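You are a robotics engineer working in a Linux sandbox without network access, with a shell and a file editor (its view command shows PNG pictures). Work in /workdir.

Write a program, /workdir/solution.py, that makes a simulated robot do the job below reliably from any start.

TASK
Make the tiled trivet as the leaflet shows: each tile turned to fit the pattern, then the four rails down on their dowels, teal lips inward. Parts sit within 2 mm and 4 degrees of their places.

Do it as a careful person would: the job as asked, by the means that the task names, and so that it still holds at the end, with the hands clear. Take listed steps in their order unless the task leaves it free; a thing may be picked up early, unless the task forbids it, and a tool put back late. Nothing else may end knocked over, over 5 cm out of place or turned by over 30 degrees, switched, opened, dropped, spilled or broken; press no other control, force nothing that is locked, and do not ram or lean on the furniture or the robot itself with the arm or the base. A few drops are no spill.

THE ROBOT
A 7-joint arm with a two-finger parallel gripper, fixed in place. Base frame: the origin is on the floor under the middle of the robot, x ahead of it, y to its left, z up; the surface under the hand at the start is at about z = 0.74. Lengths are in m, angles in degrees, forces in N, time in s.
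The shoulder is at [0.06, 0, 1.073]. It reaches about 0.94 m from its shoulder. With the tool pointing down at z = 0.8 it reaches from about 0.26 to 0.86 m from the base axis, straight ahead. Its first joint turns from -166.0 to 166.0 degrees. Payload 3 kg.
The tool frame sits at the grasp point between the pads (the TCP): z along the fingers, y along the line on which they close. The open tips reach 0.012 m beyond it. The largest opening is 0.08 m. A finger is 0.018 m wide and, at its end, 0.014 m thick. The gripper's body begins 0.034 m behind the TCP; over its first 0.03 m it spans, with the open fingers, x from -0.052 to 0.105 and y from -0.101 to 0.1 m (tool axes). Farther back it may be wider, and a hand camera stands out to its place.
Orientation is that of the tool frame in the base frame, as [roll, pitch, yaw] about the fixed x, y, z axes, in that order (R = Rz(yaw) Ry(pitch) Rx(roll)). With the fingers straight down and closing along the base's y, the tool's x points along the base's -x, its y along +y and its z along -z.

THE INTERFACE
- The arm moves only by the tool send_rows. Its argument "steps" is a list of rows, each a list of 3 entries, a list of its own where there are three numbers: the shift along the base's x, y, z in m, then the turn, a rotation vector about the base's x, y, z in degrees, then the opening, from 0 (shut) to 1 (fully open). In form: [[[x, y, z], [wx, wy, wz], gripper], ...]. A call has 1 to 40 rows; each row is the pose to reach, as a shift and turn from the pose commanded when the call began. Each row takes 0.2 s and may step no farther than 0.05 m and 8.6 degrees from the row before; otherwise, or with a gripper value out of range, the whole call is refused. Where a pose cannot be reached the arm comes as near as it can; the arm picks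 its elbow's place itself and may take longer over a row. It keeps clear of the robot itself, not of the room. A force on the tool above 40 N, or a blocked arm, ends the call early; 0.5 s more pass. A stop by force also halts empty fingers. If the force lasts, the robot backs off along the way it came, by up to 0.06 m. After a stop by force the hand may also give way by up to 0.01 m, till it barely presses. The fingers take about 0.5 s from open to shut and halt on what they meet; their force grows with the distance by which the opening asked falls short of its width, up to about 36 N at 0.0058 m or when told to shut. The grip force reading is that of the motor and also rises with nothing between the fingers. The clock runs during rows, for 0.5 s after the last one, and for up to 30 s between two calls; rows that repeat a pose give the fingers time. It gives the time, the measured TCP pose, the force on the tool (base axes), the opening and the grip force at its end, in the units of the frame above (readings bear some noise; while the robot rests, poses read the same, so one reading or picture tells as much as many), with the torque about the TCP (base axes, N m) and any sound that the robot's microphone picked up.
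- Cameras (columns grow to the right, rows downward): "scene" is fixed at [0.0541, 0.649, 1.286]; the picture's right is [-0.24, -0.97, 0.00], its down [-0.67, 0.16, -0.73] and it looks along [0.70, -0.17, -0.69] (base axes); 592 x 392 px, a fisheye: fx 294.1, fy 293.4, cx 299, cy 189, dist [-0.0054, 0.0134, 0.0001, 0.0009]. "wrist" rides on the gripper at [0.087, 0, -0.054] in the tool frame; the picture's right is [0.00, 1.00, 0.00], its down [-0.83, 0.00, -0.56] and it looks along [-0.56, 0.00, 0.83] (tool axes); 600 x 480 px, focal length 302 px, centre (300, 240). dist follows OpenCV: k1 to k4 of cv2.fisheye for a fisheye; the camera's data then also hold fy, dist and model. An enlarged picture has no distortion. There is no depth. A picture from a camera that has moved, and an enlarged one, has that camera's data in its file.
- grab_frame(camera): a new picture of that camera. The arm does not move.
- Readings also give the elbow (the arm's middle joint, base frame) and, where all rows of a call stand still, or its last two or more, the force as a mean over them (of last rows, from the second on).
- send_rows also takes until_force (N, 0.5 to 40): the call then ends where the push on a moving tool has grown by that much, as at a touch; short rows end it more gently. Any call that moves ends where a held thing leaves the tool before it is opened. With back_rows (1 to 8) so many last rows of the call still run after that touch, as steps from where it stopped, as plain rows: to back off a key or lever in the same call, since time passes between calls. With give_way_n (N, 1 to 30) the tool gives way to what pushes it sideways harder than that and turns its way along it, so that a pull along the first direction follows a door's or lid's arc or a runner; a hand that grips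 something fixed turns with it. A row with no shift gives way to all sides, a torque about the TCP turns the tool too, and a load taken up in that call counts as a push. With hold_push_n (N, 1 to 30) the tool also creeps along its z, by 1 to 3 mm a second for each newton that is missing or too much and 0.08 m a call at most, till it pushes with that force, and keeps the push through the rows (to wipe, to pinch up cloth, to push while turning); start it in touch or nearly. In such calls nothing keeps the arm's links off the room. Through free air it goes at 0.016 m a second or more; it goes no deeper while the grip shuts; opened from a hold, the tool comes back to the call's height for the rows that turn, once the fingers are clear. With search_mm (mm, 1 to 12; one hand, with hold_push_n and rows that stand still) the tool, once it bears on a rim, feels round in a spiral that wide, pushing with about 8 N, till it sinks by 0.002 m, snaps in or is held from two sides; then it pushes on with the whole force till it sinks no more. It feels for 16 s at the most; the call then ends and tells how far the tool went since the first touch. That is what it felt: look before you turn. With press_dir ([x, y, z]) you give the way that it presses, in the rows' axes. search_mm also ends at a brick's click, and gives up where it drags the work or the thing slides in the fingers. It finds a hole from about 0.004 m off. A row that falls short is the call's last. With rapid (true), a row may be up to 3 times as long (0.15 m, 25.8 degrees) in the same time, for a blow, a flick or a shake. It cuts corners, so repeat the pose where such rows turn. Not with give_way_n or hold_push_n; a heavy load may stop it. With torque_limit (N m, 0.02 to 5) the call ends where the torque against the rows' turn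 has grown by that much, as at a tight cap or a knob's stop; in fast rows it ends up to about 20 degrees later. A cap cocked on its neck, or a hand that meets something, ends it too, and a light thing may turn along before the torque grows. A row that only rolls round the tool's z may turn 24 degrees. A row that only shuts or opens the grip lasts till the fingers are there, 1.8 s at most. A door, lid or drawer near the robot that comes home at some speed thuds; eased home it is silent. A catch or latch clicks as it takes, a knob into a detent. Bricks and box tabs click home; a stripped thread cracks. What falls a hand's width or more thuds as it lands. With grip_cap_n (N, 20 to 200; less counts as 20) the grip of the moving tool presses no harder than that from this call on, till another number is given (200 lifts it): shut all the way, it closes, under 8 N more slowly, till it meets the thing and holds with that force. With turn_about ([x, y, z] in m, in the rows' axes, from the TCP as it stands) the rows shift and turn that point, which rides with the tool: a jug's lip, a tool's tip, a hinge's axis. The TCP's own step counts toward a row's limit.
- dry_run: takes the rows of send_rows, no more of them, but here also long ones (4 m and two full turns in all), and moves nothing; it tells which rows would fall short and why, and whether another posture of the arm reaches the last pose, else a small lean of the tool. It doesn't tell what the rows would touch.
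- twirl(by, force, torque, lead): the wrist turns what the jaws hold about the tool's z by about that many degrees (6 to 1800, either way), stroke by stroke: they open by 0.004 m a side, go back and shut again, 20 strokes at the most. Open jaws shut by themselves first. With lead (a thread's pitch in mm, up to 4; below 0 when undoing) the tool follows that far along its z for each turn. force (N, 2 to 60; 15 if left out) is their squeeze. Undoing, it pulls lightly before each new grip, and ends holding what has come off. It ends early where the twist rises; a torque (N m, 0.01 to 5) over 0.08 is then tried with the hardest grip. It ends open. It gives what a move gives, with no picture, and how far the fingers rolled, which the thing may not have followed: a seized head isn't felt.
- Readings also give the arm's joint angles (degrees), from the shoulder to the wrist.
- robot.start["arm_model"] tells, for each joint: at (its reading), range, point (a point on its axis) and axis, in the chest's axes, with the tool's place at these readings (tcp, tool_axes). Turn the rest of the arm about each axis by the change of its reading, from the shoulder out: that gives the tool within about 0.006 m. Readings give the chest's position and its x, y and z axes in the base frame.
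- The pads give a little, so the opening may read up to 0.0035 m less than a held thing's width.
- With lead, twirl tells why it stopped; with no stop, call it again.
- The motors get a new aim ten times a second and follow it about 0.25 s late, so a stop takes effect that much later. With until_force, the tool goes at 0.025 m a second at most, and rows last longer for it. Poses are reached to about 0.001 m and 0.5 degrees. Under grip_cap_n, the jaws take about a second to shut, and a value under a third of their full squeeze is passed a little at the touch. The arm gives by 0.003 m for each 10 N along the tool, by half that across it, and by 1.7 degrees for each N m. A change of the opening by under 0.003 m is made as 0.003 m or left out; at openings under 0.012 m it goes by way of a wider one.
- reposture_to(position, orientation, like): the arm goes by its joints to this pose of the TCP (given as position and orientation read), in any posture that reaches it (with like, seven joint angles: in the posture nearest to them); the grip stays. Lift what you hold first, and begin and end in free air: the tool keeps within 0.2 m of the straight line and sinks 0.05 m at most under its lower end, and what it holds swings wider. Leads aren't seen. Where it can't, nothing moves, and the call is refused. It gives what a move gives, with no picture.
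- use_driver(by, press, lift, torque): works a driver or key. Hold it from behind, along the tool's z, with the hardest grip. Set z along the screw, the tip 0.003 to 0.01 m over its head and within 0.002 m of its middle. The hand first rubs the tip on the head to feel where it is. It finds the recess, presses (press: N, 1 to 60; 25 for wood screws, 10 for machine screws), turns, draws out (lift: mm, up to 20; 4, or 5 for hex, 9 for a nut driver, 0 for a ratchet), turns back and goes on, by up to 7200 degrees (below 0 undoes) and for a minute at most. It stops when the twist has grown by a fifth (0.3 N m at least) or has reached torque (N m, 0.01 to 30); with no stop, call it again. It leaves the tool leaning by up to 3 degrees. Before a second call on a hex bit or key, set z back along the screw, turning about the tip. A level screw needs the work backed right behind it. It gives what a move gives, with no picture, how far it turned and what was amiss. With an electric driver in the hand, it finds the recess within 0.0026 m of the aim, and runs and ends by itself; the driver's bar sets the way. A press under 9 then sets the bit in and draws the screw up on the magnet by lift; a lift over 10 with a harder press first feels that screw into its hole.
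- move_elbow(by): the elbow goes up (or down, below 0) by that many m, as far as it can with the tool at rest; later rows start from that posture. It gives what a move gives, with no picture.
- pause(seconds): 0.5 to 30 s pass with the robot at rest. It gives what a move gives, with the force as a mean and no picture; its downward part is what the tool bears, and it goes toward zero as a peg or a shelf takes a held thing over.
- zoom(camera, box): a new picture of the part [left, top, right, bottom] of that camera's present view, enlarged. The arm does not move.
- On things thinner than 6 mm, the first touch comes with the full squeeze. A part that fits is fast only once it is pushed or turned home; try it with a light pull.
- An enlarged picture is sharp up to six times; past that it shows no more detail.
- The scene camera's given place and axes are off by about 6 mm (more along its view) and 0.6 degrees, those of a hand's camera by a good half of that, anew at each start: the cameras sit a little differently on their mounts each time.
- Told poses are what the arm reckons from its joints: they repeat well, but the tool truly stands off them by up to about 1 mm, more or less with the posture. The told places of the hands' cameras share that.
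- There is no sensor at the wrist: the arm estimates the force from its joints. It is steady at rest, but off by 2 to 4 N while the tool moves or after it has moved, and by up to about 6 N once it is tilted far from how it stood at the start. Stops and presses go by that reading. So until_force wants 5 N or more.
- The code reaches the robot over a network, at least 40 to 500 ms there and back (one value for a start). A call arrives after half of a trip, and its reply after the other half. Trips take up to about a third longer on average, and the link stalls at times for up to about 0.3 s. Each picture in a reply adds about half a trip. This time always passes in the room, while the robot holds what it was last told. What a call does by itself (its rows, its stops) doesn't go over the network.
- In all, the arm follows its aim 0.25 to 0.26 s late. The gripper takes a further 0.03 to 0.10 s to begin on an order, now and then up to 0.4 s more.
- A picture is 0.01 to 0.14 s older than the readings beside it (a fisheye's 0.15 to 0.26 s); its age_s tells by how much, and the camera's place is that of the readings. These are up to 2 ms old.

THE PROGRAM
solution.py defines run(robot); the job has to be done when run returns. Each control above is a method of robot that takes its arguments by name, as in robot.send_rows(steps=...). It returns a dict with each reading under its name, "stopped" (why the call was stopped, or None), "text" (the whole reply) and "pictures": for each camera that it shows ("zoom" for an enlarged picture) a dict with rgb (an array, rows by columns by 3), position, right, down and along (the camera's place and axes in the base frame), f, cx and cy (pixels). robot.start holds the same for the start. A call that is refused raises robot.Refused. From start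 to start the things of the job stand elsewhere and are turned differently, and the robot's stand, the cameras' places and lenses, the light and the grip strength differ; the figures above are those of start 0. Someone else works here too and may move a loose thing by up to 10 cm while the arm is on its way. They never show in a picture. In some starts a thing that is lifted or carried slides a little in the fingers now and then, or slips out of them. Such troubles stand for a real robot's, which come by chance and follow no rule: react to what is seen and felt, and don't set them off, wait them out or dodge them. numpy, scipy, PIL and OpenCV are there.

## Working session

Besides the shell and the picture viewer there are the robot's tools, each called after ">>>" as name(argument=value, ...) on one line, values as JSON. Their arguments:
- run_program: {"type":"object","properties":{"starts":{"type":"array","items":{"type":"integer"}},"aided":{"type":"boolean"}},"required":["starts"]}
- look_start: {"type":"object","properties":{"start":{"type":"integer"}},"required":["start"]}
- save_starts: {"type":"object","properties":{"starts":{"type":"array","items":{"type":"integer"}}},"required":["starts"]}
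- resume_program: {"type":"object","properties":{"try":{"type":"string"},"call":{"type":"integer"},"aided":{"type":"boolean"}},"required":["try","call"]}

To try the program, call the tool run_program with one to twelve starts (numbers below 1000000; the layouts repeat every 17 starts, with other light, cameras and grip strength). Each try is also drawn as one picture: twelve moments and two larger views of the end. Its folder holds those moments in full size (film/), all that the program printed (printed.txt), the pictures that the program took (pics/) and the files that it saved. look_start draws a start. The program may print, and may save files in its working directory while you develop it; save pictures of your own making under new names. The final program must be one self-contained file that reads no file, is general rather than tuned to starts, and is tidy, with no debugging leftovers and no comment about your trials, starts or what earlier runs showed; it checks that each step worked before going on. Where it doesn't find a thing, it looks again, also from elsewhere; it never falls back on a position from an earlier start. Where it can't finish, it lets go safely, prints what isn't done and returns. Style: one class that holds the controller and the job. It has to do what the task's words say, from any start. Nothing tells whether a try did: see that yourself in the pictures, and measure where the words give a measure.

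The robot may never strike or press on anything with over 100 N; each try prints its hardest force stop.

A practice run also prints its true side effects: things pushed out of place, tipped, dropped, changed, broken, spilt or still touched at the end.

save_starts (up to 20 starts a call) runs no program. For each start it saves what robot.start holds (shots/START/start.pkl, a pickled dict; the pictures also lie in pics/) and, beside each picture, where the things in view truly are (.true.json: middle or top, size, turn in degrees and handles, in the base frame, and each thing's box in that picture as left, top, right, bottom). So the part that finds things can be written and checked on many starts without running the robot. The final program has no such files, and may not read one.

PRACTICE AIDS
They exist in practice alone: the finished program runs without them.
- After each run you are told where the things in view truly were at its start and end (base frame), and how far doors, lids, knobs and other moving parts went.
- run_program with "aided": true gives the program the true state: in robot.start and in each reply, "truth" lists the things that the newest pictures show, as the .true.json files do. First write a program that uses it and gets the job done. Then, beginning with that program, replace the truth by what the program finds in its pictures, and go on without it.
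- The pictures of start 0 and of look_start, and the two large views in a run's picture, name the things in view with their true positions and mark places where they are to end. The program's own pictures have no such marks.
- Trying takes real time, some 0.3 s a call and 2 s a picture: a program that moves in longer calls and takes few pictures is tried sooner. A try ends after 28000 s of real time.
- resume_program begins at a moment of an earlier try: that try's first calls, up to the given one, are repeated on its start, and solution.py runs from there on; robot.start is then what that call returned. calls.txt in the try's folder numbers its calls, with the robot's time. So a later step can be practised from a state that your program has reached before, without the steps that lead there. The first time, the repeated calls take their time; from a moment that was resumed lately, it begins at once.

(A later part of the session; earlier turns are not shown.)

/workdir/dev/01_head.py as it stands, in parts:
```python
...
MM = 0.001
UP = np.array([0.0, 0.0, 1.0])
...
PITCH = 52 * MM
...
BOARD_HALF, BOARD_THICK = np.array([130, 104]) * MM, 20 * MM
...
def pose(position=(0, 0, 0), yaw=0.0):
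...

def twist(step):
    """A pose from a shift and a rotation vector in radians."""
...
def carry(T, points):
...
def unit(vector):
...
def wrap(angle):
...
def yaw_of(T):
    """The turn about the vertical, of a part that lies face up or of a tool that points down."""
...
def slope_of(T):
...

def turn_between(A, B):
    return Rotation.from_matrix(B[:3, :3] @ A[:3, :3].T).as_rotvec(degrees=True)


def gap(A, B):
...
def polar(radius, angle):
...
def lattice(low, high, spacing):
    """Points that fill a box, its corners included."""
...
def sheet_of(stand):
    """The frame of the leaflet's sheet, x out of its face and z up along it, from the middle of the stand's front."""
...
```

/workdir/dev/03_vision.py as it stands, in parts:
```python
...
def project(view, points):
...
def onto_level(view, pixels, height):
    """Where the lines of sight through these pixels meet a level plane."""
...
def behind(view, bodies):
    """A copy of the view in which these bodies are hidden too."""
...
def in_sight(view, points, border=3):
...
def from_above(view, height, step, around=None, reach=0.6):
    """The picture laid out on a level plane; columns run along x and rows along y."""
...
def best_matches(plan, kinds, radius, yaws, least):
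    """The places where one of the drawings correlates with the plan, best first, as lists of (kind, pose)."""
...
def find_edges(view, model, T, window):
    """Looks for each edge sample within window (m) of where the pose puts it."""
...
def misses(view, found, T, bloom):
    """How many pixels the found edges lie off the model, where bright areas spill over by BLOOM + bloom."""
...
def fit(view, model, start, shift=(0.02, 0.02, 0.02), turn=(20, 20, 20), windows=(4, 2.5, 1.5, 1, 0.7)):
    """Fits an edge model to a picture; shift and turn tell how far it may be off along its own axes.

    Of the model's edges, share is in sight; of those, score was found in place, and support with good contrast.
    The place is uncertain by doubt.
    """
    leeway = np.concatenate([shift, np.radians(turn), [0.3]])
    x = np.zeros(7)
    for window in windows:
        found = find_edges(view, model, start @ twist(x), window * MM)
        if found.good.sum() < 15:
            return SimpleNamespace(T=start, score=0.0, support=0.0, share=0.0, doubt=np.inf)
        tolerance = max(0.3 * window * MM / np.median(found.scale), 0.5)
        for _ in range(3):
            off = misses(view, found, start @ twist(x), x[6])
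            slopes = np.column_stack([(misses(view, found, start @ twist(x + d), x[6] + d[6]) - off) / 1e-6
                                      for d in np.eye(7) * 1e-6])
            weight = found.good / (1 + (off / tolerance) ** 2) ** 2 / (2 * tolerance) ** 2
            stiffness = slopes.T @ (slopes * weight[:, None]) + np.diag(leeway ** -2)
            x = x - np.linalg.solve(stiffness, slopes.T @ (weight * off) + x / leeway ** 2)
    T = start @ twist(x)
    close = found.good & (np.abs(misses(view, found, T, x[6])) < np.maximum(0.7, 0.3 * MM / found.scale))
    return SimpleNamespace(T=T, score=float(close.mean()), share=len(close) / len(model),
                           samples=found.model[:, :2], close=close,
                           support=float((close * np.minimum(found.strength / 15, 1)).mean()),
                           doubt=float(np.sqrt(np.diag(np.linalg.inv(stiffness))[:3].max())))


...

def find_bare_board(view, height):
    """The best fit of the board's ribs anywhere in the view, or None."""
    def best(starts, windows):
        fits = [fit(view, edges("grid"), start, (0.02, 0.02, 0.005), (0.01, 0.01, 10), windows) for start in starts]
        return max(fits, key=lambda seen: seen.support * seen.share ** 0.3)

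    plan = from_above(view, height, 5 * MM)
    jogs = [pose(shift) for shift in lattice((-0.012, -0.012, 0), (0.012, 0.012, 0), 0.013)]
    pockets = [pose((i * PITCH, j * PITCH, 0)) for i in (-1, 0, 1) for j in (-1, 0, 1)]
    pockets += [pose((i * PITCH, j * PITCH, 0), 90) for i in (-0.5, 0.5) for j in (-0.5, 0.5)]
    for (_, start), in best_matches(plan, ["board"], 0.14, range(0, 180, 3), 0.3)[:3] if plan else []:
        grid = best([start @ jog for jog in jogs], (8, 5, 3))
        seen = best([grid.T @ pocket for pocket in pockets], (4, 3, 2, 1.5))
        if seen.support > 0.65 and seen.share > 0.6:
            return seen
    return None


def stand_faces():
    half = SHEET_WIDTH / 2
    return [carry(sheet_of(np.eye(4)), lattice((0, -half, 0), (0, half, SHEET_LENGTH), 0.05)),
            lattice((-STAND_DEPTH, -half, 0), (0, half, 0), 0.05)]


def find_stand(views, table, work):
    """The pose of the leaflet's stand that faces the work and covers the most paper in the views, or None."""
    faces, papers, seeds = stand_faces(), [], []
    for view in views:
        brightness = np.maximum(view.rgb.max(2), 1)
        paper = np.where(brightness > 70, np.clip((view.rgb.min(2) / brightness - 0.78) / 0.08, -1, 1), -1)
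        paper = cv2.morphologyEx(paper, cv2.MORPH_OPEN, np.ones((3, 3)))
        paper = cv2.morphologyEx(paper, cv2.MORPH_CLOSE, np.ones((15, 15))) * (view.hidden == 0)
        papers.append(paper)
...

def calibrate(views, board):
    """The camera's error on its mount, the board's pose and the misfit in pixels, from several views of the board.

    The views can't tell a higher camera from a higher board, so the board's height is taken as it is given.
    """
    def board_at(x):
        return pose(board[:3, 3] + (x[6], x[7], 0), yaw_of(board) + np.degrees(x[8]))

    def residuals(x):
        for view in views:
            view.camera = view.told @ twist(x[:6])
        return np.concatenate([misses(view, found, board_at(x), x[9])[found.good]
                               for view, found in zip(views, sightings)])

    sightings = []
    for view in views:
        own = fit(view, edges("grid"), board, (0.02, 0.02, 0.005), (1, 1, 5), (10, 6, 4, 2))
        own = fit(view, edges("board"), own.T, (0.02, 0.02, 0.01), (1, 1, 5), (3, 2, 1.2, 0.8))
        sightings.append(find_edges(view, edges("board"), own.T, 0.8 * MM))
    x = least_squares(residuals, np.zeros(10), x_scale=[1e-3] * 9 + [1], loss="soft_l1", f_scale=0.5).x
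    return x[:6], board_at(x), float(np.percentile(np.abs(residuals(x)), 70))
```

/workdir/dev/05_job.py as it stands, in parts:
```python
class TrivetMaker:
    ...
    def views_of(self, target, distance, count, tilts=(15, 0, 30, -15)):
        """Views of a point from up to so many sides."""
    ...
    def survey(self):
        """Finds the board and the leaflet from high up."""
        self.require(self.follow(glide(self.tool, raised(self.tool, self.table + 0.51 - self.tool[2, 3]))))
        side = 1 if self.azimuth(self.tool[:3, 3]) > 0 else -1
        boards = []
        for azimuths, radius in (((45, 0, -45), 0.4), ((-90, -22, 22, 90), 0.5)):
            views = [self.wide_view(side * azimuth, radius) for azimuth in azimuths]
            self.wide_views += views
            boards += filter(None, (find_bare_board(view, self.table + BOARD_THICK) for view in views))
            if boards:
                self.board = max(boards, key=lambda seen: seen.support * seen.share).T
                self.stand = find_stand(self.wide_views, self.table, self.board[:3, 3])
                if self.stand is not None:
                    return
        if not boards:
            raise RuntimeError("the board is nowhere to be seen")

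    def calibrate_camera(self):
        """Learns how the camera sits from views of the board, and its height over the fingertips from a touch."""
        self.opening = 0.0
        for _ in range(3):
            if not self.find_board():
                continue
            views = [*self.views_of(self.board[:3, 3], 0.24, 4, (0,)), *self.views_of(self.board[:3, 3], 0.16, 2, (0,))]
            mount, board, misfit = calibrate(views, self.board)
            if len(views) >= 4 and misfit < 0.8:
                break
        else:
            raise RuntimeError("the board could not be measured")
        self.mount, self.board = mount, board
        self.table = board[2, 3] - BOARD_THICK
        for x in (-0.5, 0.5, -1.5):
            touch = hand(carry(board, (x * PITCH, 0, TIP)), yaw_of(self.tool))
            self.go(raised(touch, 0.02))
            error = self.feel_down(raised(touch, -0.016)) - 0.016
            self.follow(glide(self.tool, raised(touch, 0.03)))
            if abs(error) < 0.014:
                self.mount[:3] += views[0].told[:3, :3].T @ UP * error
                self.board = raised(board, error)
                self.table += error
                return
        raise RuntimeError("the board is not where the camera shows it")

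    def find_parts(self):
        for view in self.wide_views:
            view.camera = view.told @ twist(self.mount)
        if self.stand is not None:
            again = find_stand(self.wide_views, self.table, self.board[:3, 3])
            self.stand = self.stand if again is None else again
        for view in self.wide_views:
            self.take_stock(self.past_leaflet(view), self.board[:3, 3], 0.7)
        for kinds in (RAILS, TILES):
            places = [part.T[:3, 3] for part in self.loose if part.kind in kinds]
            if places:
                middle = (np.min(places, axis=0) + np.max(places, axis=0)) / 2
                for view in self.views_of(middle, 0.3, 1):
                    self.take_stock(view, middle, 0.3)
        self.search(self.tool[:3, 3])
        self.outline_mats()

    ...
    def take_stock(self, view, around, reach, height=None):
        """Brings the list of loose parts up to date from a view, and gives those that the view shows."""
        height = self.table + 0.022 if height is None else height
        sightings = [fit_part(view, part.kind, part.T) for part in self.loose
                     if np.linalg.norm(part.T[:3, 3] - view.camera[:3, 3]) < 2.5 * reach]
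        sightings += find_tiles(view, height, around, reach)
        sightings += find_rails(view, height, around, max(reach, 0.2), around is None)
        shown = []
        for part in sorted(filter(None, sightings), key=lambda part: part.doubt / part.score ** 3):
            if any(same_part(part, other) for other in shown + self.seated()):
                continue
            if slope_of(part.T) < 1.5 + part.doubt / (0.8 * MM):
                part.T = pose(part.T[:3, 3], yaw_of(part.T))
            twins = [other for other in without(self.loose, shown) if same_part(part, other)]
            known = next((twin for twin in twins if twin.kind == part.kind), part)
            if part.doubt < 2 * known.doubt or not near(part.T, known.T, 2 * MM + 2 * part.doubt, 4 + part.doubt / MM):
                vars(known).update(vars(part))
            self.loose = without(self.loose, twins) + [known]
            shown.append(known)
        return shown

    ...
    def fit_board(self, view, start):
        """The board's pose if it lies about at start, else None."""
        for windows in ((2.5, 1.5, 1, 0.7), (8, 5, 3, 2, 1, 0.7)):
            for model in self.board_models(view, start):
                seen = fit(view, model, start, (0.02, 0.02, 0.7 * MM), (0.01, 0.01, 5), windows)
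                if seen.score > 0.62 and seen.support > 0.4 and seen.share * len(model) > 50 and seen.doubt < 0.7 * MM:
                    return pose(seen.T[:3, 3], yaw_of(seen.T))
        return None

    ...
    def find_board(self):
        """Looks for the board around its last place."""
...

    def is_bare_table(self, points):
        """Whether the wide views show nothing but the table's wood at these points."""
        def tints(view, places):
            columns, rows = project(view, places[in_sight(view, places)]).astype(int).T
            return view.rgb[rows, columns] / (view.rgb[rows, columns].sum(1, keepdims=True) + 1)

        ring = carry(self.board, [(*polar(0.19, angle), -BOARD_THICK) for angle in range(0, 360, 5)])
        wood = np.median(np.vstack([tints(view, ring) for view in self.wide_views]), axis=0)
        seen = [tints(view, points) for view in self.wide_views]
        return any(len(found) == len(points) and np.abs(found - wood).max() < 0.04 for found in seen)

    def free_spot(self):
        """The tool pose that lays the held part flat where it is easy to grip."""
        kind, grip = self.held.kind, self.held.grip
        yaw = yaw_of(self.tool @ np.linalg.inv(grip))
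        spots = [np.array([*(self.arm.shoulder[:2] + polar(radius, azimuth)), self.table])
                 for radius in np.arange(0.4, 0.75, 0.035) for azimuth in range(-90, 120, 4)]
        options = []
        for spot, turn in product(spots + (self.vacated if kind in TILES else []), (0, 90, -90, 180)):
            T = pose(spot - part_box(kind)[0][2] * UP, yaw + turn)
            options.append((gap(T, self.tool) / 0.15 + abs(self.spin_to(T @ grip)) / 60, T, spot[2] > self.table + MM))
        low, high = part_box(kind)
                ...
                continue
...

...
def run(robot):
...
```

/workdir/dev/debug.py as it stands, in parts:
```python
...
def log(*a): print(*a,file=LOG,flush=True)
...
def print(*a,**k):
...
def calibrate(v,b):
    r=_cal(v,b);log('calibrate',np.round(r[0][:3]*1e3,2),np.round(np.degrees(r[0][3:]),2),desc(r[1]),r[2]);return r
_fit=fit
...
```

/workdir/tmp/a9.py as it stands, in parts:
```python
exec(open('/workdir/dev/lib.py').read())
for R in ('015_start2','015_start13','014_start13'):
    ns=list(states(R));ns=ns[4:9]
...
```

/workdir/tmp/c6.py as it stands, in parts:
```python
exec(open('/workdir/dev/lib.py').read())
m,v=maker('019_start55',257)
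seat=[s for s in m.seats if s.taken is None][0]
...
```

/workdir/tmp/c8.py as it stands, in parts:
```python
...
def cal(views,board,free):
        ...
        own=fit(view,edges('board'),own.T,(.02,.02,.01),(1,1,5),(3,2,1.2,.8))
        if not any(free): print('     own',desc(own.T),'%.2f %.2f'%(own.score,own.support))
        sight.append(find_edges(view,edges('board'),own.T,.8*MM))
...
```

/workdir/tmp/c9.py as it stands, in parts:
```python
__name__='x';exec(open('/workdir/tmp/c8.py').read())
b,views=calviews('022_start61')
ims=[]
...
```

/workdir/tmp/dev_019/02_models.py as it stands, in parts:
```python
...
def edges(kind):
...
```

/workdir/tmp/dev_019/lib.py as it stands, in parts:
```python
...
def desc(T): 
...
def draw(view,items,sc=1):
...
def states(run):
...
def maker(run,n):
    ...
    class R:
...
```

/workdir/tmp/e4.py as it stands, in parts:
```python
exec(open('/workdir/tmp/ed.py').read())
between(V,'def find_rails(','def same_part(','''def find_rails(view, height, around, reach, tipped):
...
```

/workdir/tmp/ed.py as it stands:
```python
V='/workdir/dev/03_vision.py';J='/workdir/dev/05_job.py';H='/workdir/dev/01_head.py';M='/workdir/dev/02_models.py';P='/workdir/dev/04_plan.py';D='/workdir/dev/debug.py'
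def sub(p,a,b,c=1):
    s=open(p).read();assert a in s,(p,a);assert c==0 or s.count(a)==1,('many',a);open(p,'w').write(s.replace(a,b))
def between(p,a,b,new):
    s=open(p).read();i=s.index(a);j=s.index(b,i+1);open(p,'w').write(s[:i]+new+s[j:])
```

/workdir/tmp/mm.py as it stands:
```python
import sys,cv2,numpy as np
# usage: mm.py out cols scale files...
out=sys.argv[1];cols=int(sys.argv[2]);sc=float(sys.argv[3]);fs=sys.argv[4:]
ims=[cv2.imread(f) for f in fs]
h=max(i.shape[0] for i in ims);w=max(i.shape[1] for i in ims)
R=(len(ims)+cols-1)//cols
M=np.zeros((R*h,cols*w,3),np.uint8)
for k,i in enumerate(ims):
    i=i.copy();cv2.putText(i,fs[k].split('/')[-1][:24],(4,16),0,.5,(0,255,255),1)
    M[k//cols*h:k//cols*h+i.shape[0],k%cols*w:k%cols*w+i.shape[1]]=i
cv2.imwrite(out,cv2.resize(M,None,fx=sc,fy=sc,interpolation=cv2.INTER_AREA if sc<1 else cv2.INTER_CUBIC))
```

```bash
cd /workdir; cat > tmp/e5.py <<'E'
exec(open('/workdir/tmp/ed.py').read())
between(V,'def find_bare_board(','def stand_faces(','''def fit_bare_board(view, start, places=(np.eye(4),)):
    """The bare board, from a start that is off by up to half a pocket, or by that from one of the places; or None."""
    def best(starts, windows):
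        fits = [fit(view, edges("grid"), T, (0.02, 0.02, 0.01), (0.5, 0.5, 10), windows) for T in starts]
        return max(fits, key=lambda seen: seen.support * seen.share ** 0.3).T

    ribs = best([start @ pose(jog) for jog in lattice((-0.02, -0.02, 0), (0.02, 0.02, 0), 0.014)], (8, 5, 3))
    ribs = best([ribs @ place for place in places], (4, 3, 2, 1.5))
    seen = fit(view, edges("board"), ribs, (0.02, 0.02, 0.01), (1, 1, 5), (3, 2, 1.2, 0.8))
    return seen if seen.support > 0.7 else None


def find_bare_board(view, height):
    """The fit of the bare board anywhere in the view, or None."""
    plan = from_above(view, height, 5 * MM)
    pockets = [pose((i * PITCH, j * PITCH, 0)) for i in (-1, 0, 1) for j in (-1, 0, 1)]
    pockets += [pose((i * PITCH, j * PITCH, 0), 90) for i in (-0.5, 0.5) for j in (-0.5, 0.5)]
    for (_, start), in best_matches(plan, ["board"], 0.14, range(0, 180, 3), 0.3)[:3] if plan else []:
        seen = fit_bare_board(view, start, pockets)
        if seen and seen.share > 0.2:
            seen.T = levelled(seen.T)
            return seen
    return None


''')
between(V,'def calibrate(views, board):','    x = least_squares','''def calibrate(views, board):
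    """The camera's error on its mount and the board's pose from views of the board; None if they don't agree.

    The views can't tell a higher camera from a higher board, so the board's height is taken as it is given.
    """
    def board_at(x):
        return pose(board[:3, 3] + (x[6], x[7], 0), yaw_of(board) + np.degrees(x[8]))

    def residuals(x):
        for view, _ in sightings:
            view.camera = view.told @ twist(x[:6])
        return np.concatenate([misses(view, found, board_at(x), x[9])[found.good] for view, found in sightings])

    fits = [(view, fit_bare_board(view, board)) for view in views]
    sightings = [(view, find_edges(view, edges("board"), seen.T, 0.8 * MM)) for view, seen in fits if seen]
    if len(sightings) < 4:
        return None
''')
sub(V,'''    return x[:6], board_at(x), float(np.percentile(np.abs(residuals(x)), 70))
''','''    return (x[:6], board_at(x)) if np.percentile(np.abs(residuals(x)), 70) < 0.6 else None
''')
sub(H,'''def turn_between(''','''def levelled(T):
    return pose(T[:3, 3], yaw_of(T))


def turn_between(''')
sub(J,'part.T = pose(part.T[:3, 3], yaw_of(part.T))','part.T = levelled(part.T)')
sub(J,'return pose(seen.T[:3, 3], yaw_of(seen.T))','return levelled(seen.T)')
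between(J,'''        for _ in range(3):
            if not self.find_board():''','        self.table = board[2, 3]','''        for _ in range(3):
            if not self.find_board():
                continue
            middle = self.board[:3, 3]
            result = calibrate([*self.views_of(middle, 0.24, 4, (0,)), *self.views_of(middle, 0.16, 2, (0,))], self.board)
            if result:
                break
        else:
            raise RuntimeError("the board could not be measured")
        self.mount, board = result
        self.board = board
''')
sub(J,"self.mount[:3] += views[0].told[:3, :3].T @ UP * error","self.mount[:3] += (touch @ np.linalg.inv(self.camera_to_tool))[2, :3] * error")
sub(D,"log('calibrate',np.round(r[0][:3]*1e3,2),np.round(np.degrees(r[0][3:]),2),desc(r[1]),r[2])","log('calibrate',r and (np.round(r[0][:3]*1e3,2),np.round(np.degrees(r[0][3:]),2),desc(r[1])))")
E
python tmp/e5.py; cat > tmp/d3.py <<'E'
exec(open('/workdir/dev/lib.py').read())
from multiprocessing import Pool
cv2.setNumThreads(1)
W=pickle.load(open('/workdir/tmp/wide.pkl','rb'))
def job(run):
    rng=np.random.default_rng(abs(hash(run))%1000)
    S=states(run);s=run[4:]+' '
    ns=[n for n in S if not pickle.loads(S[n]['state'])['mount'].any()]
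    mv=[maker(run,n) for n in ns]
    # worsen the mount to a large error
    e=W[run]['mount'];want=np.r_[unit(rng.normal(size=3))*.011,unit(rng.normal(size=3))*np.radians(1.)]
    for m,v in mv: v.told=v.camera=v.told@twist(e)@np.linalg.inv(twist(want))
    last=None
    for m,v in mv[:4]:
        seen=find_bare_board(v,.76);last=seen or last
        s+='| '+('-' if not seen else '%.0f %.2f/%.2f '%(gap(seen.T,W[run]['board'])*1e3,seen.support,seen.share))
    views=[v for m,v in mv[4:] if slope_of(m.tool)<2][-6:]
    fits=[fit_bare_board(v,last.T) for v in views];s+=' cal '+' '.join('%.2f'%f.support if f else '-' for f in fits)
    r=calibrate(views,last.T)
    if r is None: return s+' NONE'
    mount=r[0].copy();mount[:3]+=views[0].told[2,:3]*(W[run]['board'][2,3]-r[1][2,3])
    return s+' err %s %s board %.1f'%(np.round((mount-want)[:3]*1e3,1),np.round(np.degrees(mount-want)[3:],2),gap(r[1],W[run]['board'])*1e3)
with Pool(2) as P:
    for s in P.map(job,list(W)): print(s)
E
time OMP_NUM_THREADS=1 python tmp/d3.py
```

```text
start13 | 18 0.96/0.28 | 17 0.80/0.57 | 16 0.93/0.50 | 13 0.85/0.57  cal 0.87 0.94 0.93 0.83 0.91 err [-0.  0.  0.] [ 0.  0. -0.] board 0.0
start2 | 3 1.00/0.36 | 4 0.82/0.57 | -| - cal 0.92 0.87 0.88 0.79 0.93 err [ 0. -0.  0.] [-0.   -0.01  0.01] board 0.0
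start0 | -| -| 21 0.88/0.57 | 15 0.90/0.61  cal 0.90 0.94 - 0.94 0.88 0.85 err [-0.1  0.   0. ] [0.   0.01 0.04] board 0.0
start1 | 10 0.99/0.34 | 10 0.82/0.57 | -| - cal 0.92 0.87 0.93 0.90 0.95 err [ 0.1 -0.  -0. ] [-0.01 -0.04  0.06] board 0.0
start2 | 2 0.99/0.36 | 11 0.86/0.57 | -| 8 0.94/0.58  cal 0.93 0.87 0.88 0.85 0.91 err [-0.  0.  0.] [ 0. -0. -0.] board 0.0
start35 | 16 0.97/0.36 | 17 0.78/0.57 | -| 13 0.84/0.57  cal 0.84 0.77 0.86 0.86 0.90 err [ 0. -0. -0.] [-0. -0.  0.] board 0.0
start36 | -| 9 0.88/0.57 | -| 10 0.92/0.58  cal 0.92 0.84 0.87 0.78 0.92 err [0. 0. 0.] [ 0.   -0.01  0.02] board 0.0
start38 | 5 0.91/0.57 | -| -| 1 0.94/0.58  cal 0.95 0.95 0.94 0.98 0.90 0.92 err [-0. -0. -0.] [-0.01  0.   -0.  ] board 0.0
start43 | 26 0.75/0.57 | 29 0.92/0.41 | -| 14 0.91/0.58  cal 0.94 0.90 0.83 0.90 0.89 0.89 err [0. 0. 0.] [ 0.   -0.01  0.02] board 0.0
start30 | -| 11 0.78/0.57 | 11 0.95/0.50 | 10 0.88/0.57  cal 0.85 0.92 0.93 0.88 0.93 err [-0. -0. -0.] [ 0.    0.   -0.01] board 0.0
start53 | 21 0.96/0.43 | 14 0.81/0.57 | -| 12 0.87/0.58  cal 0.90 0.90 0.87 0.82 0.90 err [-0. -0. -0.] [-0.    0.   -0.01] board 0.0
start55 | 16 0.85/0.57 | -| -| - cal 0.93 0.96 0.92 0.96 0.89 0.91 err [ 0. -0.  0.] [-0. -0. -0.] board 0.0
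start56 | 14 0.94/0.46 | -| -| 11 0.94/0.50  cal 0.86 0.78 0.86 0.89 0.91 err [0. 0. 0.] [ 0.  0. -0.] board 0.0
start60 | 8 0.85/0.57 | -| -| 9 0.90/0.57  cal 0.96 0.91 0.87 0.91 0.87 0.88 err [0. 0. 0.] [ 0.   -0.01  0.01] board 0.0
start63 | -| 17 0.89/0.57 | -| 11 0.90/0.57  cal 0.91 0.91 0.83 0.85 0.92 err [-0. -0. -0.] [-0.    0.01 -0.01] board 0.0
start65 | 12 0.89/0.57 | 15 0.97/0.41 | -| 10 0.94/0.57  cal 0.96 0.92 0.92 0.95 0.86 0.87 err [-0.  0.  0.] [-0.    0.   -0.01] board 0.0
start51 | -| -| -| 15 0.93/0.57  cal 0.95 0.91 0.84 0.94 0.90 0.83 err [-0.6 -0.5 -0.3] [-0.05  0.15 -0.26] board 0.3
start54 | 15 0.97/0.50 | 14 0.87/0.57 | 15 0.97/0.23 | 12 0.94/0.58  cal 0.90 0.95 0.81 0.88 0.85 err [-0. -0. -0.] [-0.  0. -0.] board 0.0
start57 | 19 1.00/0.36 | 19 0.93/0.57 | 17 0.96/0.46 | 13 0.97/0.58  cal 0.93 0.92 0.93 0.90 0.92 err [ 0. -0. -0.] [-0.   -0.01  0.01] board 0.0
start58 | 10 0.92/0.45 | 8 0.80/0.57 | -| 8 0.83/0.44  cal 0.96 0.93 0.99 0.95 0.98 0.95 err [-0.2 -0.   0. ] [-0.01  0.07 -0.09] board 0.1
start59 | 0 0.97/0.37 | 7 0.86/0.57 | 11 0.97/0.47 | - cal 0.93 0.89 0.95 0.90 0.95 err [0. 0. 0.] [-0.   -0.    0.01] board 0.0
start61 | 5 0.80/0.57 | -| -| - cal 0.89 0.91 0.87 0.90 0.77 0.86 err [ 0.4 -7.5 -4.9] [ 0.1   0.09 -0.  ] board 0.3
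real	2m9.471s
user	4m0.162s
sys	0m1.281s
```

```bash
cd /workdir; cat > tmp/d4.py <<'E'
exec(open('/workdir/dev/lib.py').read())
W=pickle.load(open('/workdir/tmp/wide.pkl','rb'))
for run,i in (('019_start55',3),('021_start51',0),('021_start51',1),('021_start51',2),('015_start2',2),('015_start2',3),('022_start61',3),('022_start59',3),('019_start56',1)):
    n=list(states(run))[i];m,view=maker(run,n);view.camera=view.told
    B=W[run]['board'];print(run,i,'visible %.2f'%in_sight(view,carry(B,edges('grid')[:,:3])).mean())
    plan=from_above(view,.76,5*MM)
    for (_,start), in best_matches(plan,['board'],.14,range(0,180,3),.3)[:3]:
        if gap(start,B)>.12: continue
        fits=[fit(view,edges('grid'),start@pose(j),(.02,.02,.01),(.5,.5,10),(8,5,3)) for j in lattice((-.02,-.02,0),(.02,.02,0),.014)]
        fits.sort(key=lambda s:-s.support*s.share**.3)
        print('   start',desc(np.linalg.inv(B)@start))
        for f in fits[:3]: print('        ',desc(np.linalg.inv(B)@f.T),'%.2f %.2f'%(f.support,f.share))
E
python tmp/d4.py
```

```text
019_start55 3 visible 0.92
   start (1.3 0.7 -0.3) rp 0.0 0.0 yaw -0.37
         (0.9 1.9 -1.8) rp 0.1 0.1 yaw -0.43 0.88 0.93
         (0.8 1.9 -1.9) rp 0.1 0.0 yaw -0.42 0.87 0.93
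         (0.9 1.8 -1.8) rp 0.1 0.0 yaw -0.46 0.85 0.92
021_start51 0 visible 1.00
   start (0.1 16.9 -0.2) rp 0.0 0.0 yaw -0.01
         (-0.6 3.0 -1.8) rp 0.1 -0.2 yaw 0.32 0.70 1.00
         (-0.6 3.0 -1.9) rp 0.1 -0.2 yaw 0.35 0.69 1.00
         (-0.6 -6.7 -1.6) rp -0.1 -0.3 yaw 0.30 0.69 1.00
021_start51 1 visible 0.74
021_start51 2 visible 0.00
015_start2 2 visible 0.92
   start (1.9 19.6 -27.8) rp 0.0 0.0 yaw -0.17
         (-1.1 1.8 -23.5) rp -0.1 0.1 yaw 0.06 1.00 0.98
         (7.7 0.5 -25.3) rp -0.3 0.1 yaw 0.05 0.55 0.96
         (-0.8 27.0 -24.5) rp -0.0 -0.2 yaw -0.01 0.52 1.00
015_start2 3 visible 0.90
   start (-4.7 -0.3 -27.8) rp 0.0 0.0 yaw -0.17
         (-1.8 0.8 -23.1) rp 0.1 0.0 yaw -0.03 0.94 0.94
         (-1.8 0.8 -23.2) rp 0.1 0.0 yaw -0.03 0.93 0.94
         (-25.7 0.8 -23.1) rp 0.1 0.1 yaw -0.08 0.51 0.91
022_start61 3 visible 0.90
   start (46.9 -0.2 -0.2) rp 0.0 0.0 yaw -0.09
         (51.6 -4.2 3.3) rp 0.0 -0.4 yaw -0.48 0.17 1.00
         (51.2 4.1 3.4) rp 0.1 -0.5 yaw 0.45 0.15 1.00
         (66.2 3.9 2.8) rp 0.1 0.0 yaw 0.19 0.14 1.00
022_start59 3 visible 0.93
   start (0.4 -1.6 0.4) rp 0.0 0.0 yaw 0.03
         (0.0 -0.9 -5.6) rp 0.0 -0.0 yaw 0.09 0.95 0.93
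         (0.0 -0.9 -5.6) rp 0.0 -0.0 yaw 0.10 0.94 0.93
         (-21.8 -0.9 -5.2) rp 0.2 -0.0 yaw 0.07 0.50 0.95
019_start56 1 visible 1.00
   start (-3.8 19.4 0.1) rp 0.0 0.0 yaw -0.06
         (-1.8 0.4 -2.6) rp -0.1 -0.0 yaw -0.28 0.71 1.00
         (-1.7 8.5 -3.0) rp 0.2 0.0 yaw -0.17 0.58 1.00
         (-1.7 26.6 -2.6) rp 0.1 -0.0 yaw -0.10 0.43 1.00
```

```bash
cd /workdir; cat > tmp/d5.py <<'E'
exec(open('/workdir/dev/lib.py').read())
W=pickle.load(open('/workdir/tmp/wide.pkl','rb'))
ims=[]
for run,i,off in (('021_start51',0,(-.0006,.003,-.0018)),('019_start56',1,(-.0018,.0004,-.0026)),('022_start61',3,(0,0,0))):
    n=list(states(run))[i];m,view=maker(run,n);view.camera=view.told
    B=W[run]['board']@pose(off);c=project(view,B[:3,3]).astype(int);r=100 if i<3 else 170
    im=draw(view,[('grid',B)],3);im=np.pad(im,((600,600),(600,600),(0,0)))[600+3*(c[1]-r):600+3*(c[1]+r),600+3*(c[0]-r):600+3*(c[0]+r)]
    ims.append(cv2.resize(im,(520,520),interpolation=cv2.INTER_AREA))
cv2.imwrite('tmp/o.png',np.hstack(ims))
E
python tmp/d5.py
```

```text
(no output)
```

View /workdir/tmp/o.png

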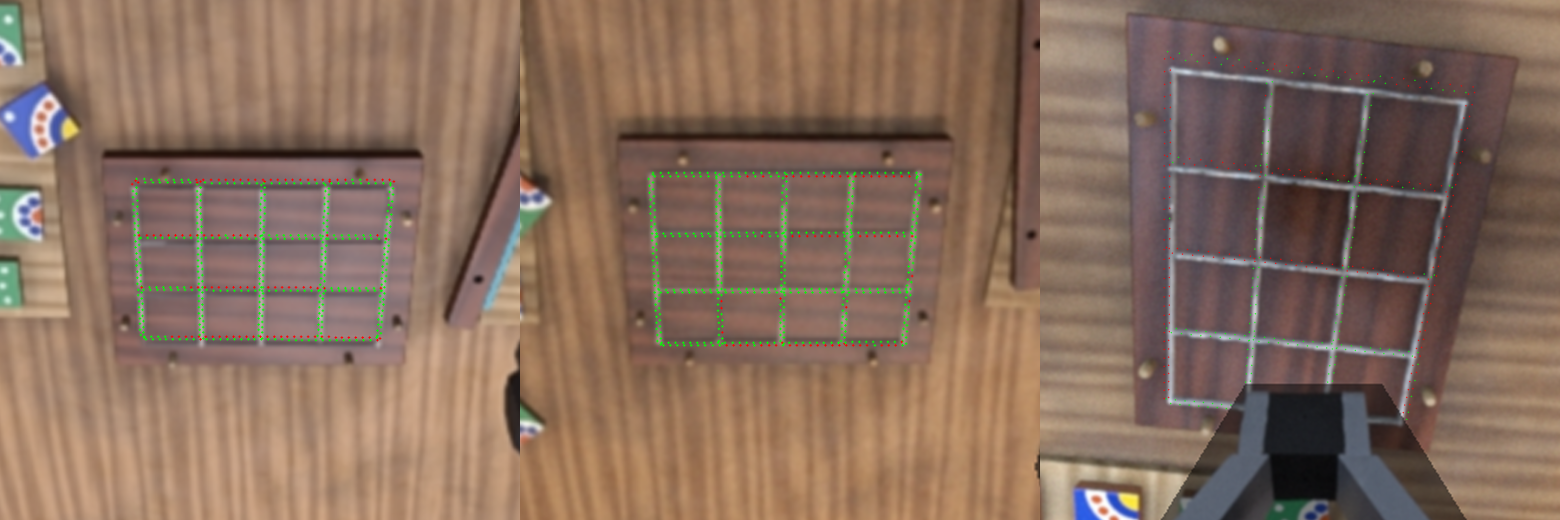

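```bash
cd /workdir; cat > tmp/d6.py <<'E'
exec(open('/workdir/dev/lib.py').read())
from multiprocessing import Pool
cv2.setNumThreads(1)
W=pickle.load(open('/workdir/tmp/wide.pkl','rb'))
W['022_start61']['mount']=np.r_[np.array([2.3,-2,-10.6])*1e-3,np.radians([.42,-.36,-.15])]
del W['015_start2']
VAR=[(.02,.014,(8,5,3)),(.017,.018,(16,10,6,3)),(.017,.018,(24,16,10,6,3)),(.02,.014,(16,10,6,3)),(.013,.03,(24,16,10,6,3))]
def job(run):
    rng=np.random.default_rng(int(run.split('start')[1]));out=[]
    S=states(run);B=W[run]['board']
    ns=[n for n in S if not pickle.loads(S[n]['state'])['mount'].any()]
    for n in ns[:10]:
        m,v=maker(run,n);true=v.told@twist(W[run]['mount']);v.camera=true
        if in_sight(v,carry(B,edges('grid')[:,:3])).mean()<.7: continue
        want=np.r_[unit(rng.normal(size=3)*[1,1,1.7])*.012,unit(rng.normal(size=3))*np.radians(1.)]
        v.camera=true@np.linalg.inv(twist(want));A=v.camera@np.linalg.inv(true)@B
        start=pose((*(A[:2,3]+rng.uniform(-.018,.018,2)),.76),yaw_of(A)+rng.uniform(-2,2));row=[]
        for a,sp,win in VAR:
            fits=[fit(v,edges('grid'),start@pose(j),(.02,.02,.01),(.5,.5,10),win) for j in lattice((-a,-a,0),(a,a,0),sp)]
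            f=max(fits,key=lambda s:s.support*s.share**.3);f=fit(v,edges('grid'),f.T,(.02,.02,.01),(.5,.5,10),(4,3,2,1.5))
            b=fit(v,edges('board'),f.T,(.02,.02,.01),(1,1,5),(3,2,1.2,.8))
            e=np.abs(project(v,carry(b.T,edges('grid')[:,:3]))-project(v,carry(A,edges('grid')[:,:3])))[in_sight(v,carry(A,edges('grid')[:,:3]))].mean()
            row.append((e<1.2,b.support))
        out.append(row)
    return out
with Pool(2) as P: R=np.array(sum(P.map(job,list(W)),[]))
for i,v in enumerate(VAR):
    ok=R[:,i,0]>0;print(v,'right %d of %d'%(ok.sum(),len(ok)),'support right',np.round(np.sort(R[ok,i,1])[:5],2),'wrong',np.round(np.sort(R[~ok,i,1])[::-1][:6],2))
E
time OMP_NUM_THREADS=1 python tmp/d6.py
```

```text
(0.02, 0.014, (8, 5, 3)) right 162 of 182 support right [0.5  0.52 0.54 0.75 0.77] wrong [0.99 0.92 0.92 0.64 0.61 0.58]
(0.017, 0.018, (16, 10, 6, 3)) right 178 of 182 support right [0.5  0.54 0.75 0.77 0.77] wrong [0.99 0.98 0.92 0.92]
(0.017, 0.018, (24, 16, 10, 6, 3)) right 178 of 182 support right [0.5  0.54 0.75 0.77 0.77] wrong [0.99 0.98 0.92 0.92]
(0.02, 0.014, (16, 10, 6, 3)) right 178 of 182 support right [0.5  0.54 0.75 0.77 0.77] wrong [0.99 0.98 0.92 0.92]
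(0.013, 0.03, (24, 16, 10, 6, 3)) right 178 of 182 support right [0.5  0.54 0.75 0.77 0.77] wrong [0.99 0.98 0.92 0.92]
real	6m9.131s
user	10m41.119s
sys	0m1.274s
```

```bash
cd /workdir; cat > tmp/e6.py <<'E'
exec(open('/workdir/tmp/ed.py').read())
sub(V,"ribs = best([start @ pose(jog) for jog in lattice((-0.02, -0.02, 0), (0.02, 0.02, 0), 0.014)], (8, 5, 3))",
 "ribs = best([start @ pose((*polar(0.018, angle), 0)) for angle in (45, 135, 225, 315)], (24, 16, 10, 6, 3))")
between(V,'def find_stand(','def calibrate(','''def colours_at(view, points):
    """The colours at those of the points that are in sight."""
    columns, rows = project(view, points[in_sight(view, points)]).astype(int).T
    return view.rgb[rows, columns]


def wood_colour(views, board):
    """The colour of the table around the board."""
    ring = carry(board, [(*polar(0.19, angle), -BOARD_THICK) for angle in range(0, 360, 5)])
    return np.median(np.vstack([colours_at(view, ring) for view in views]), axis=0)


def paper_in(view, wood):
    """From 1 where the picture shows white paper, the print on it included, to -1 where it doesn't."""
    brightness, dull = np.maximum(view.rgb.max(2), 1), wood.min() / wood.max()
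    paleness = (view.rgb.min(2) / brightness - dull) / (0.96 - dull)
    paper = np.where(brightness > 0.5 * wood.max(), np.clip(4 * paleness - 2, -1, 1), -1)
    paper = cv2.morphologyEx(paper, cv2.MORPH_OPEN, np.ones((3, 3)))
    return cv2.morphologyEx(paper, cv2.MORPH_CLOSE, np.ones((15, 15))) * (view.hidden == 0)


def find_stand(views, board):
    """The pose of the leaflet's stand that faces the board and covers the most paper in the views, or None."""
    table, faces, wood = board[2, 3] - BOARD_THICK, stand_faces(), wood_colour(views, board)
    papers = [paper_in(view, wood) for view in views]
    lumps = [cv2.blur(paper, (81, 81)) for paper in papers]
    seeds = [onto_level(view, np.unravel_index(lump.argmax(), lump.shape)[::-1], table + 0.1)[0]
             for view, lump in zip(views, lumps) if lump.max() > 0]

    def stand_at(x):
        return pose((x[0], x[1], table), 200 * x[2])

    def covered(x):
        return np.concatenate([paper[behind(view, [carry(stand_at(x), face) for face in faces]).hidden > view.hidden]
                               for view, paper in zip(views, papers)])

    def misfit(x):
        return -covered(x).sum() if carry(np.linalg.inv(stand_at(x)), board[:3, 3])[0] > BOARD_HALF[1] else 0.0

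    def improve(x, size):
        simplex = x + size * np.vstack([np.zeros(3), np.eye(3)])
        return minimize(misfit, x, method="Nelder-Mead", options=dict(initial_simplex=simplex, xatol=MM, fatol=20))

    if not seeds:
        return None
    starts = sorted((np.array([*(seed[:2] + polar(0.08, yaw)), yaw / 200])
                     for seed in seeds for yaw in range(0, 360, 20)), key=misfit)
    best = improve(min((improve(x, 0.04) for x in starts[:8]), key=lambda result: result.fun).x, 0.015)
    find_stand.info = best.fun, covered(best.x).mean()
    return stand_at(best.x) if best.fun < -10000 else None


''')
sub(J,"self.stand = find_stand(self.wide_views, self.table, self.board[:3, 3])","self.stand = find_stand(self.wide_views, self.board)")
sub(J,"again = find_stand(self.wide_views, self.table, self.board[:3, 3])","again = find_stand(self.wide_views, self.board)")
between(J,'    def is_bare_table(','    def free_spot(','''    def is_bare_table(self, points):
        """Whether the wide views show nothing but the table's wood at these points."""
        wood = wood_colour(self.wide_views, self.board)
        for view in self.wide_views:
            colours = colours_at(view, points)
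            tints = colours / (colours.sum(1, keepdims=True) + 1)
            if len(colours) == len(points) and np.abs(tints - wood / wood.sum()).max() < 0.04:
                return True
        return False

''')
E
python tmp/e6.py; cat > tmp/d7.py <<'E'
exec(open('/workdir/dev/lib.py').read())
from multiprocessing import Pool
cv2.setNumThreads(1)
W=pickle.load(open('/workdir/tmp/wide.pkl','rb'))
W['016_start2']['stand']=W['015_start2']['stand'];del W['015_start2']
def job(run):
    rng=np.random.default_rng(int(run.split('start')[1]));d=W[run];s=run[4:]
    for k in range(3):
        views=[SimpleNamespace(**vars(v)) for v in d['views']]
        g,gam,cast,sat=(1,1,1,1) if k==0 else (rng.uniform(.65,1.35),rng.uniform(.8,1.2),1+rng.uniform(-.07,.07,3),rng.uniform(.75,1.2))
        for v in views:
            x=255*(v.rgb/255)**gam*g*cast;x=x.mean(2,keepdims=True)+(x-x.mean(2,keepdims=True))*sat;v.rgb=x.clip(0,255).astype(np.float32)
            v.camera=v.told@twist(d['mount']*(k==0))
        find_stand.info=(0,0);T=find_stand(views,d['board'])
        s+=' | '+('NONE' if T is None else '%4.0f %4.0f %5.1f'%(*(np.linalg.inv(d['stand'])@T)[:2,3]*1e3,wrap(yaw_of(T)-yaw_of(d['stand']))))+' %6.0f %.2f'%find_stand.info
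    return s
with Pool(2) as P:
    for s in P.map(job,list(W)): print(s)
E
time OMP_NUM_THREADS=1 python tmp/d7.py
```

```text
start13 |    0    0  -0.0 -67257 0.91 |   -2   -1   0.2 -63260 0.86 |   -1   -2   0.2 -64092 0.88
start0 | NONE      0 -0.08 | NONE      0 -0.63 | NONE      0 -0.16
start1 |   -0   -0   0.0 -49110 0.88 |   -4   -0  -0.5 -46144 0.83 |   -3   -0  -0.4 -42100 0.76
start2 |   -0    3  -0.1 -45825 0.82 |   -1   -1  -0.2 -44812 0.81 |    2   -1  -0.4 -41459 0.75
start35 |    1   -1  -0.3 -53522 0.96 |    2   -1   0.0 -45027 0.81 |    2   -0  -0.1 -53187 0.96
start36 |   -0    0  -0.0 -42586 0.76 |    2   -2  -0.1 -45581 0.82 |    3   -3  -0.3 -39187 0.71
start38 |    1   -1  -0.2 -41457 0.46 |   -1   -0  -0.2 -39864 0.45 |   -2    1  -0.0 -58983 0.66
start43 |    0   -0   0.0 -38564 0.45 | NONE      0 -0.15 | NONE      0 -0.20
start30 |    0    0   0.1 -67314 0.92 |    5    1  -0.0 -59727 0.82 |    2    1   0.3 -67696 0.93
start53 |    0   -0  -0.1 -50191 0.88 |   -0    1   0.1 -51486 0.92 |   -0    1   0.0 -52600 0.94
start55 |    0   -1  -0.2 -57615 0.64 |   -2   -0  -0.5 -45532 0.50 |   -2   -2  -0.5 -44411 0.49
start56 |   -0    0   0.1 -56847 0.90 |   -2   -0  -0.2 -52281 0.82 |   -2   -2  -0.2 -41907 0.66
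start60 |    0    1  -0.0 -44394 0.52 |    3    6  -0.1 -36525 0.43 |   -1    8   0.5 -42609 0.50
start63 |    0    0  -0.2 -46328 0.98 |   -2   -2  -0.5 -45955 0.97 |   -2   -2  -0.4 -45999 0.97
start65 |   -0   -0   0.0 -53214 0.63 | NONE      0 -0.32 |    3   -4  -0.6 -51543 0.61
start51 | NONE      0 -0.29 | NONE      0 -0.51 | NONE      0 -0.53
start54 |    0   -1   0.1 -67594 0.93 |   -3    3   0.2 -66717 0.91 |   -4    3   0.5 -65126 0.89
start57 |    1   -1  -0.4 -40805 0.74 |    0   -3  -0.2 -50767 0.91 |    1   -5  -0.5 -42312 0.77
start58 |    1   -5  -1.2 -36613 0.66 |   15  -32  -6.5 -19748 0.41 |    2   -6  -0.5 -36310 0.66
start59 |    1   -3  -0.4 -53100 0.84 |    1   -2  -0.5 -53712 0.84 |    2   -5  -0.8 -39985 0.63
start61 |    2   -2   0.2 -35523 0.41 |   -1    0   0.3 -40905 0.46 |    1    7   1.0 -26601 0.30
real	0m29.596s
user	0m51.963s
sys	0m1.553s
```

```bash
cd /workdir; cat > tmp/d8.py <<'E'
exec(open('/workdir/dev/lib.py').read())
W=pickle.load(open('/workdir/tmp/wide.pkl','rb'))
rows=[]
for run in ('021_start51','022_start58'):
    d=W[run];wood=wood_colour(d['views'],d['board']);ims=[]
    for v in d['views']:
        p=paper_in(v,wood);im=(v.rgb[:,:,::-1]*.6+np.dstack([p*0,(p>0)*100,p*0])).clip(0,255).astype(np.uint8)
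        ims.append(cv2.resize(im,(450,360),interpolation=cv2.INTER_AREA))
    rows.append(np.hstack(ims))
ims=[]
for run,i in (('021_start51',None),('019_start55',None),('021_start54',None)):
    d=W[run];best=None
    y,z=np.meshgrid(np.linspace(-.225,.225,450),np.linspace(.32,-.02,340))
    P=carry(sheet_of(d['stand']),np.dstack([y*0,y,z]))
    for v in d['views']:
        v.camera=v.told@twist(d['mount']);u=project(v,P).astype(np.float32);s=in_sight(v,P)
        area=cv2.contourArea(cv2.convexHull(u[s])) if s.sum()>9 else 0
        if best is None or area>best[0]: best=area,cv2.remap(v.rgb[:,:,::-1],u[...,0],u[...,1],cv2.INTER_CUBIC).clip(0,255).astype(np.uint8)
    ims.append(best[1])
rows.append(np.hstack(ims))
cv2.imwrite('tmp/o.png',np.vstack(rows))
E
python tmp/d8.py
```

```text
(no output)
```

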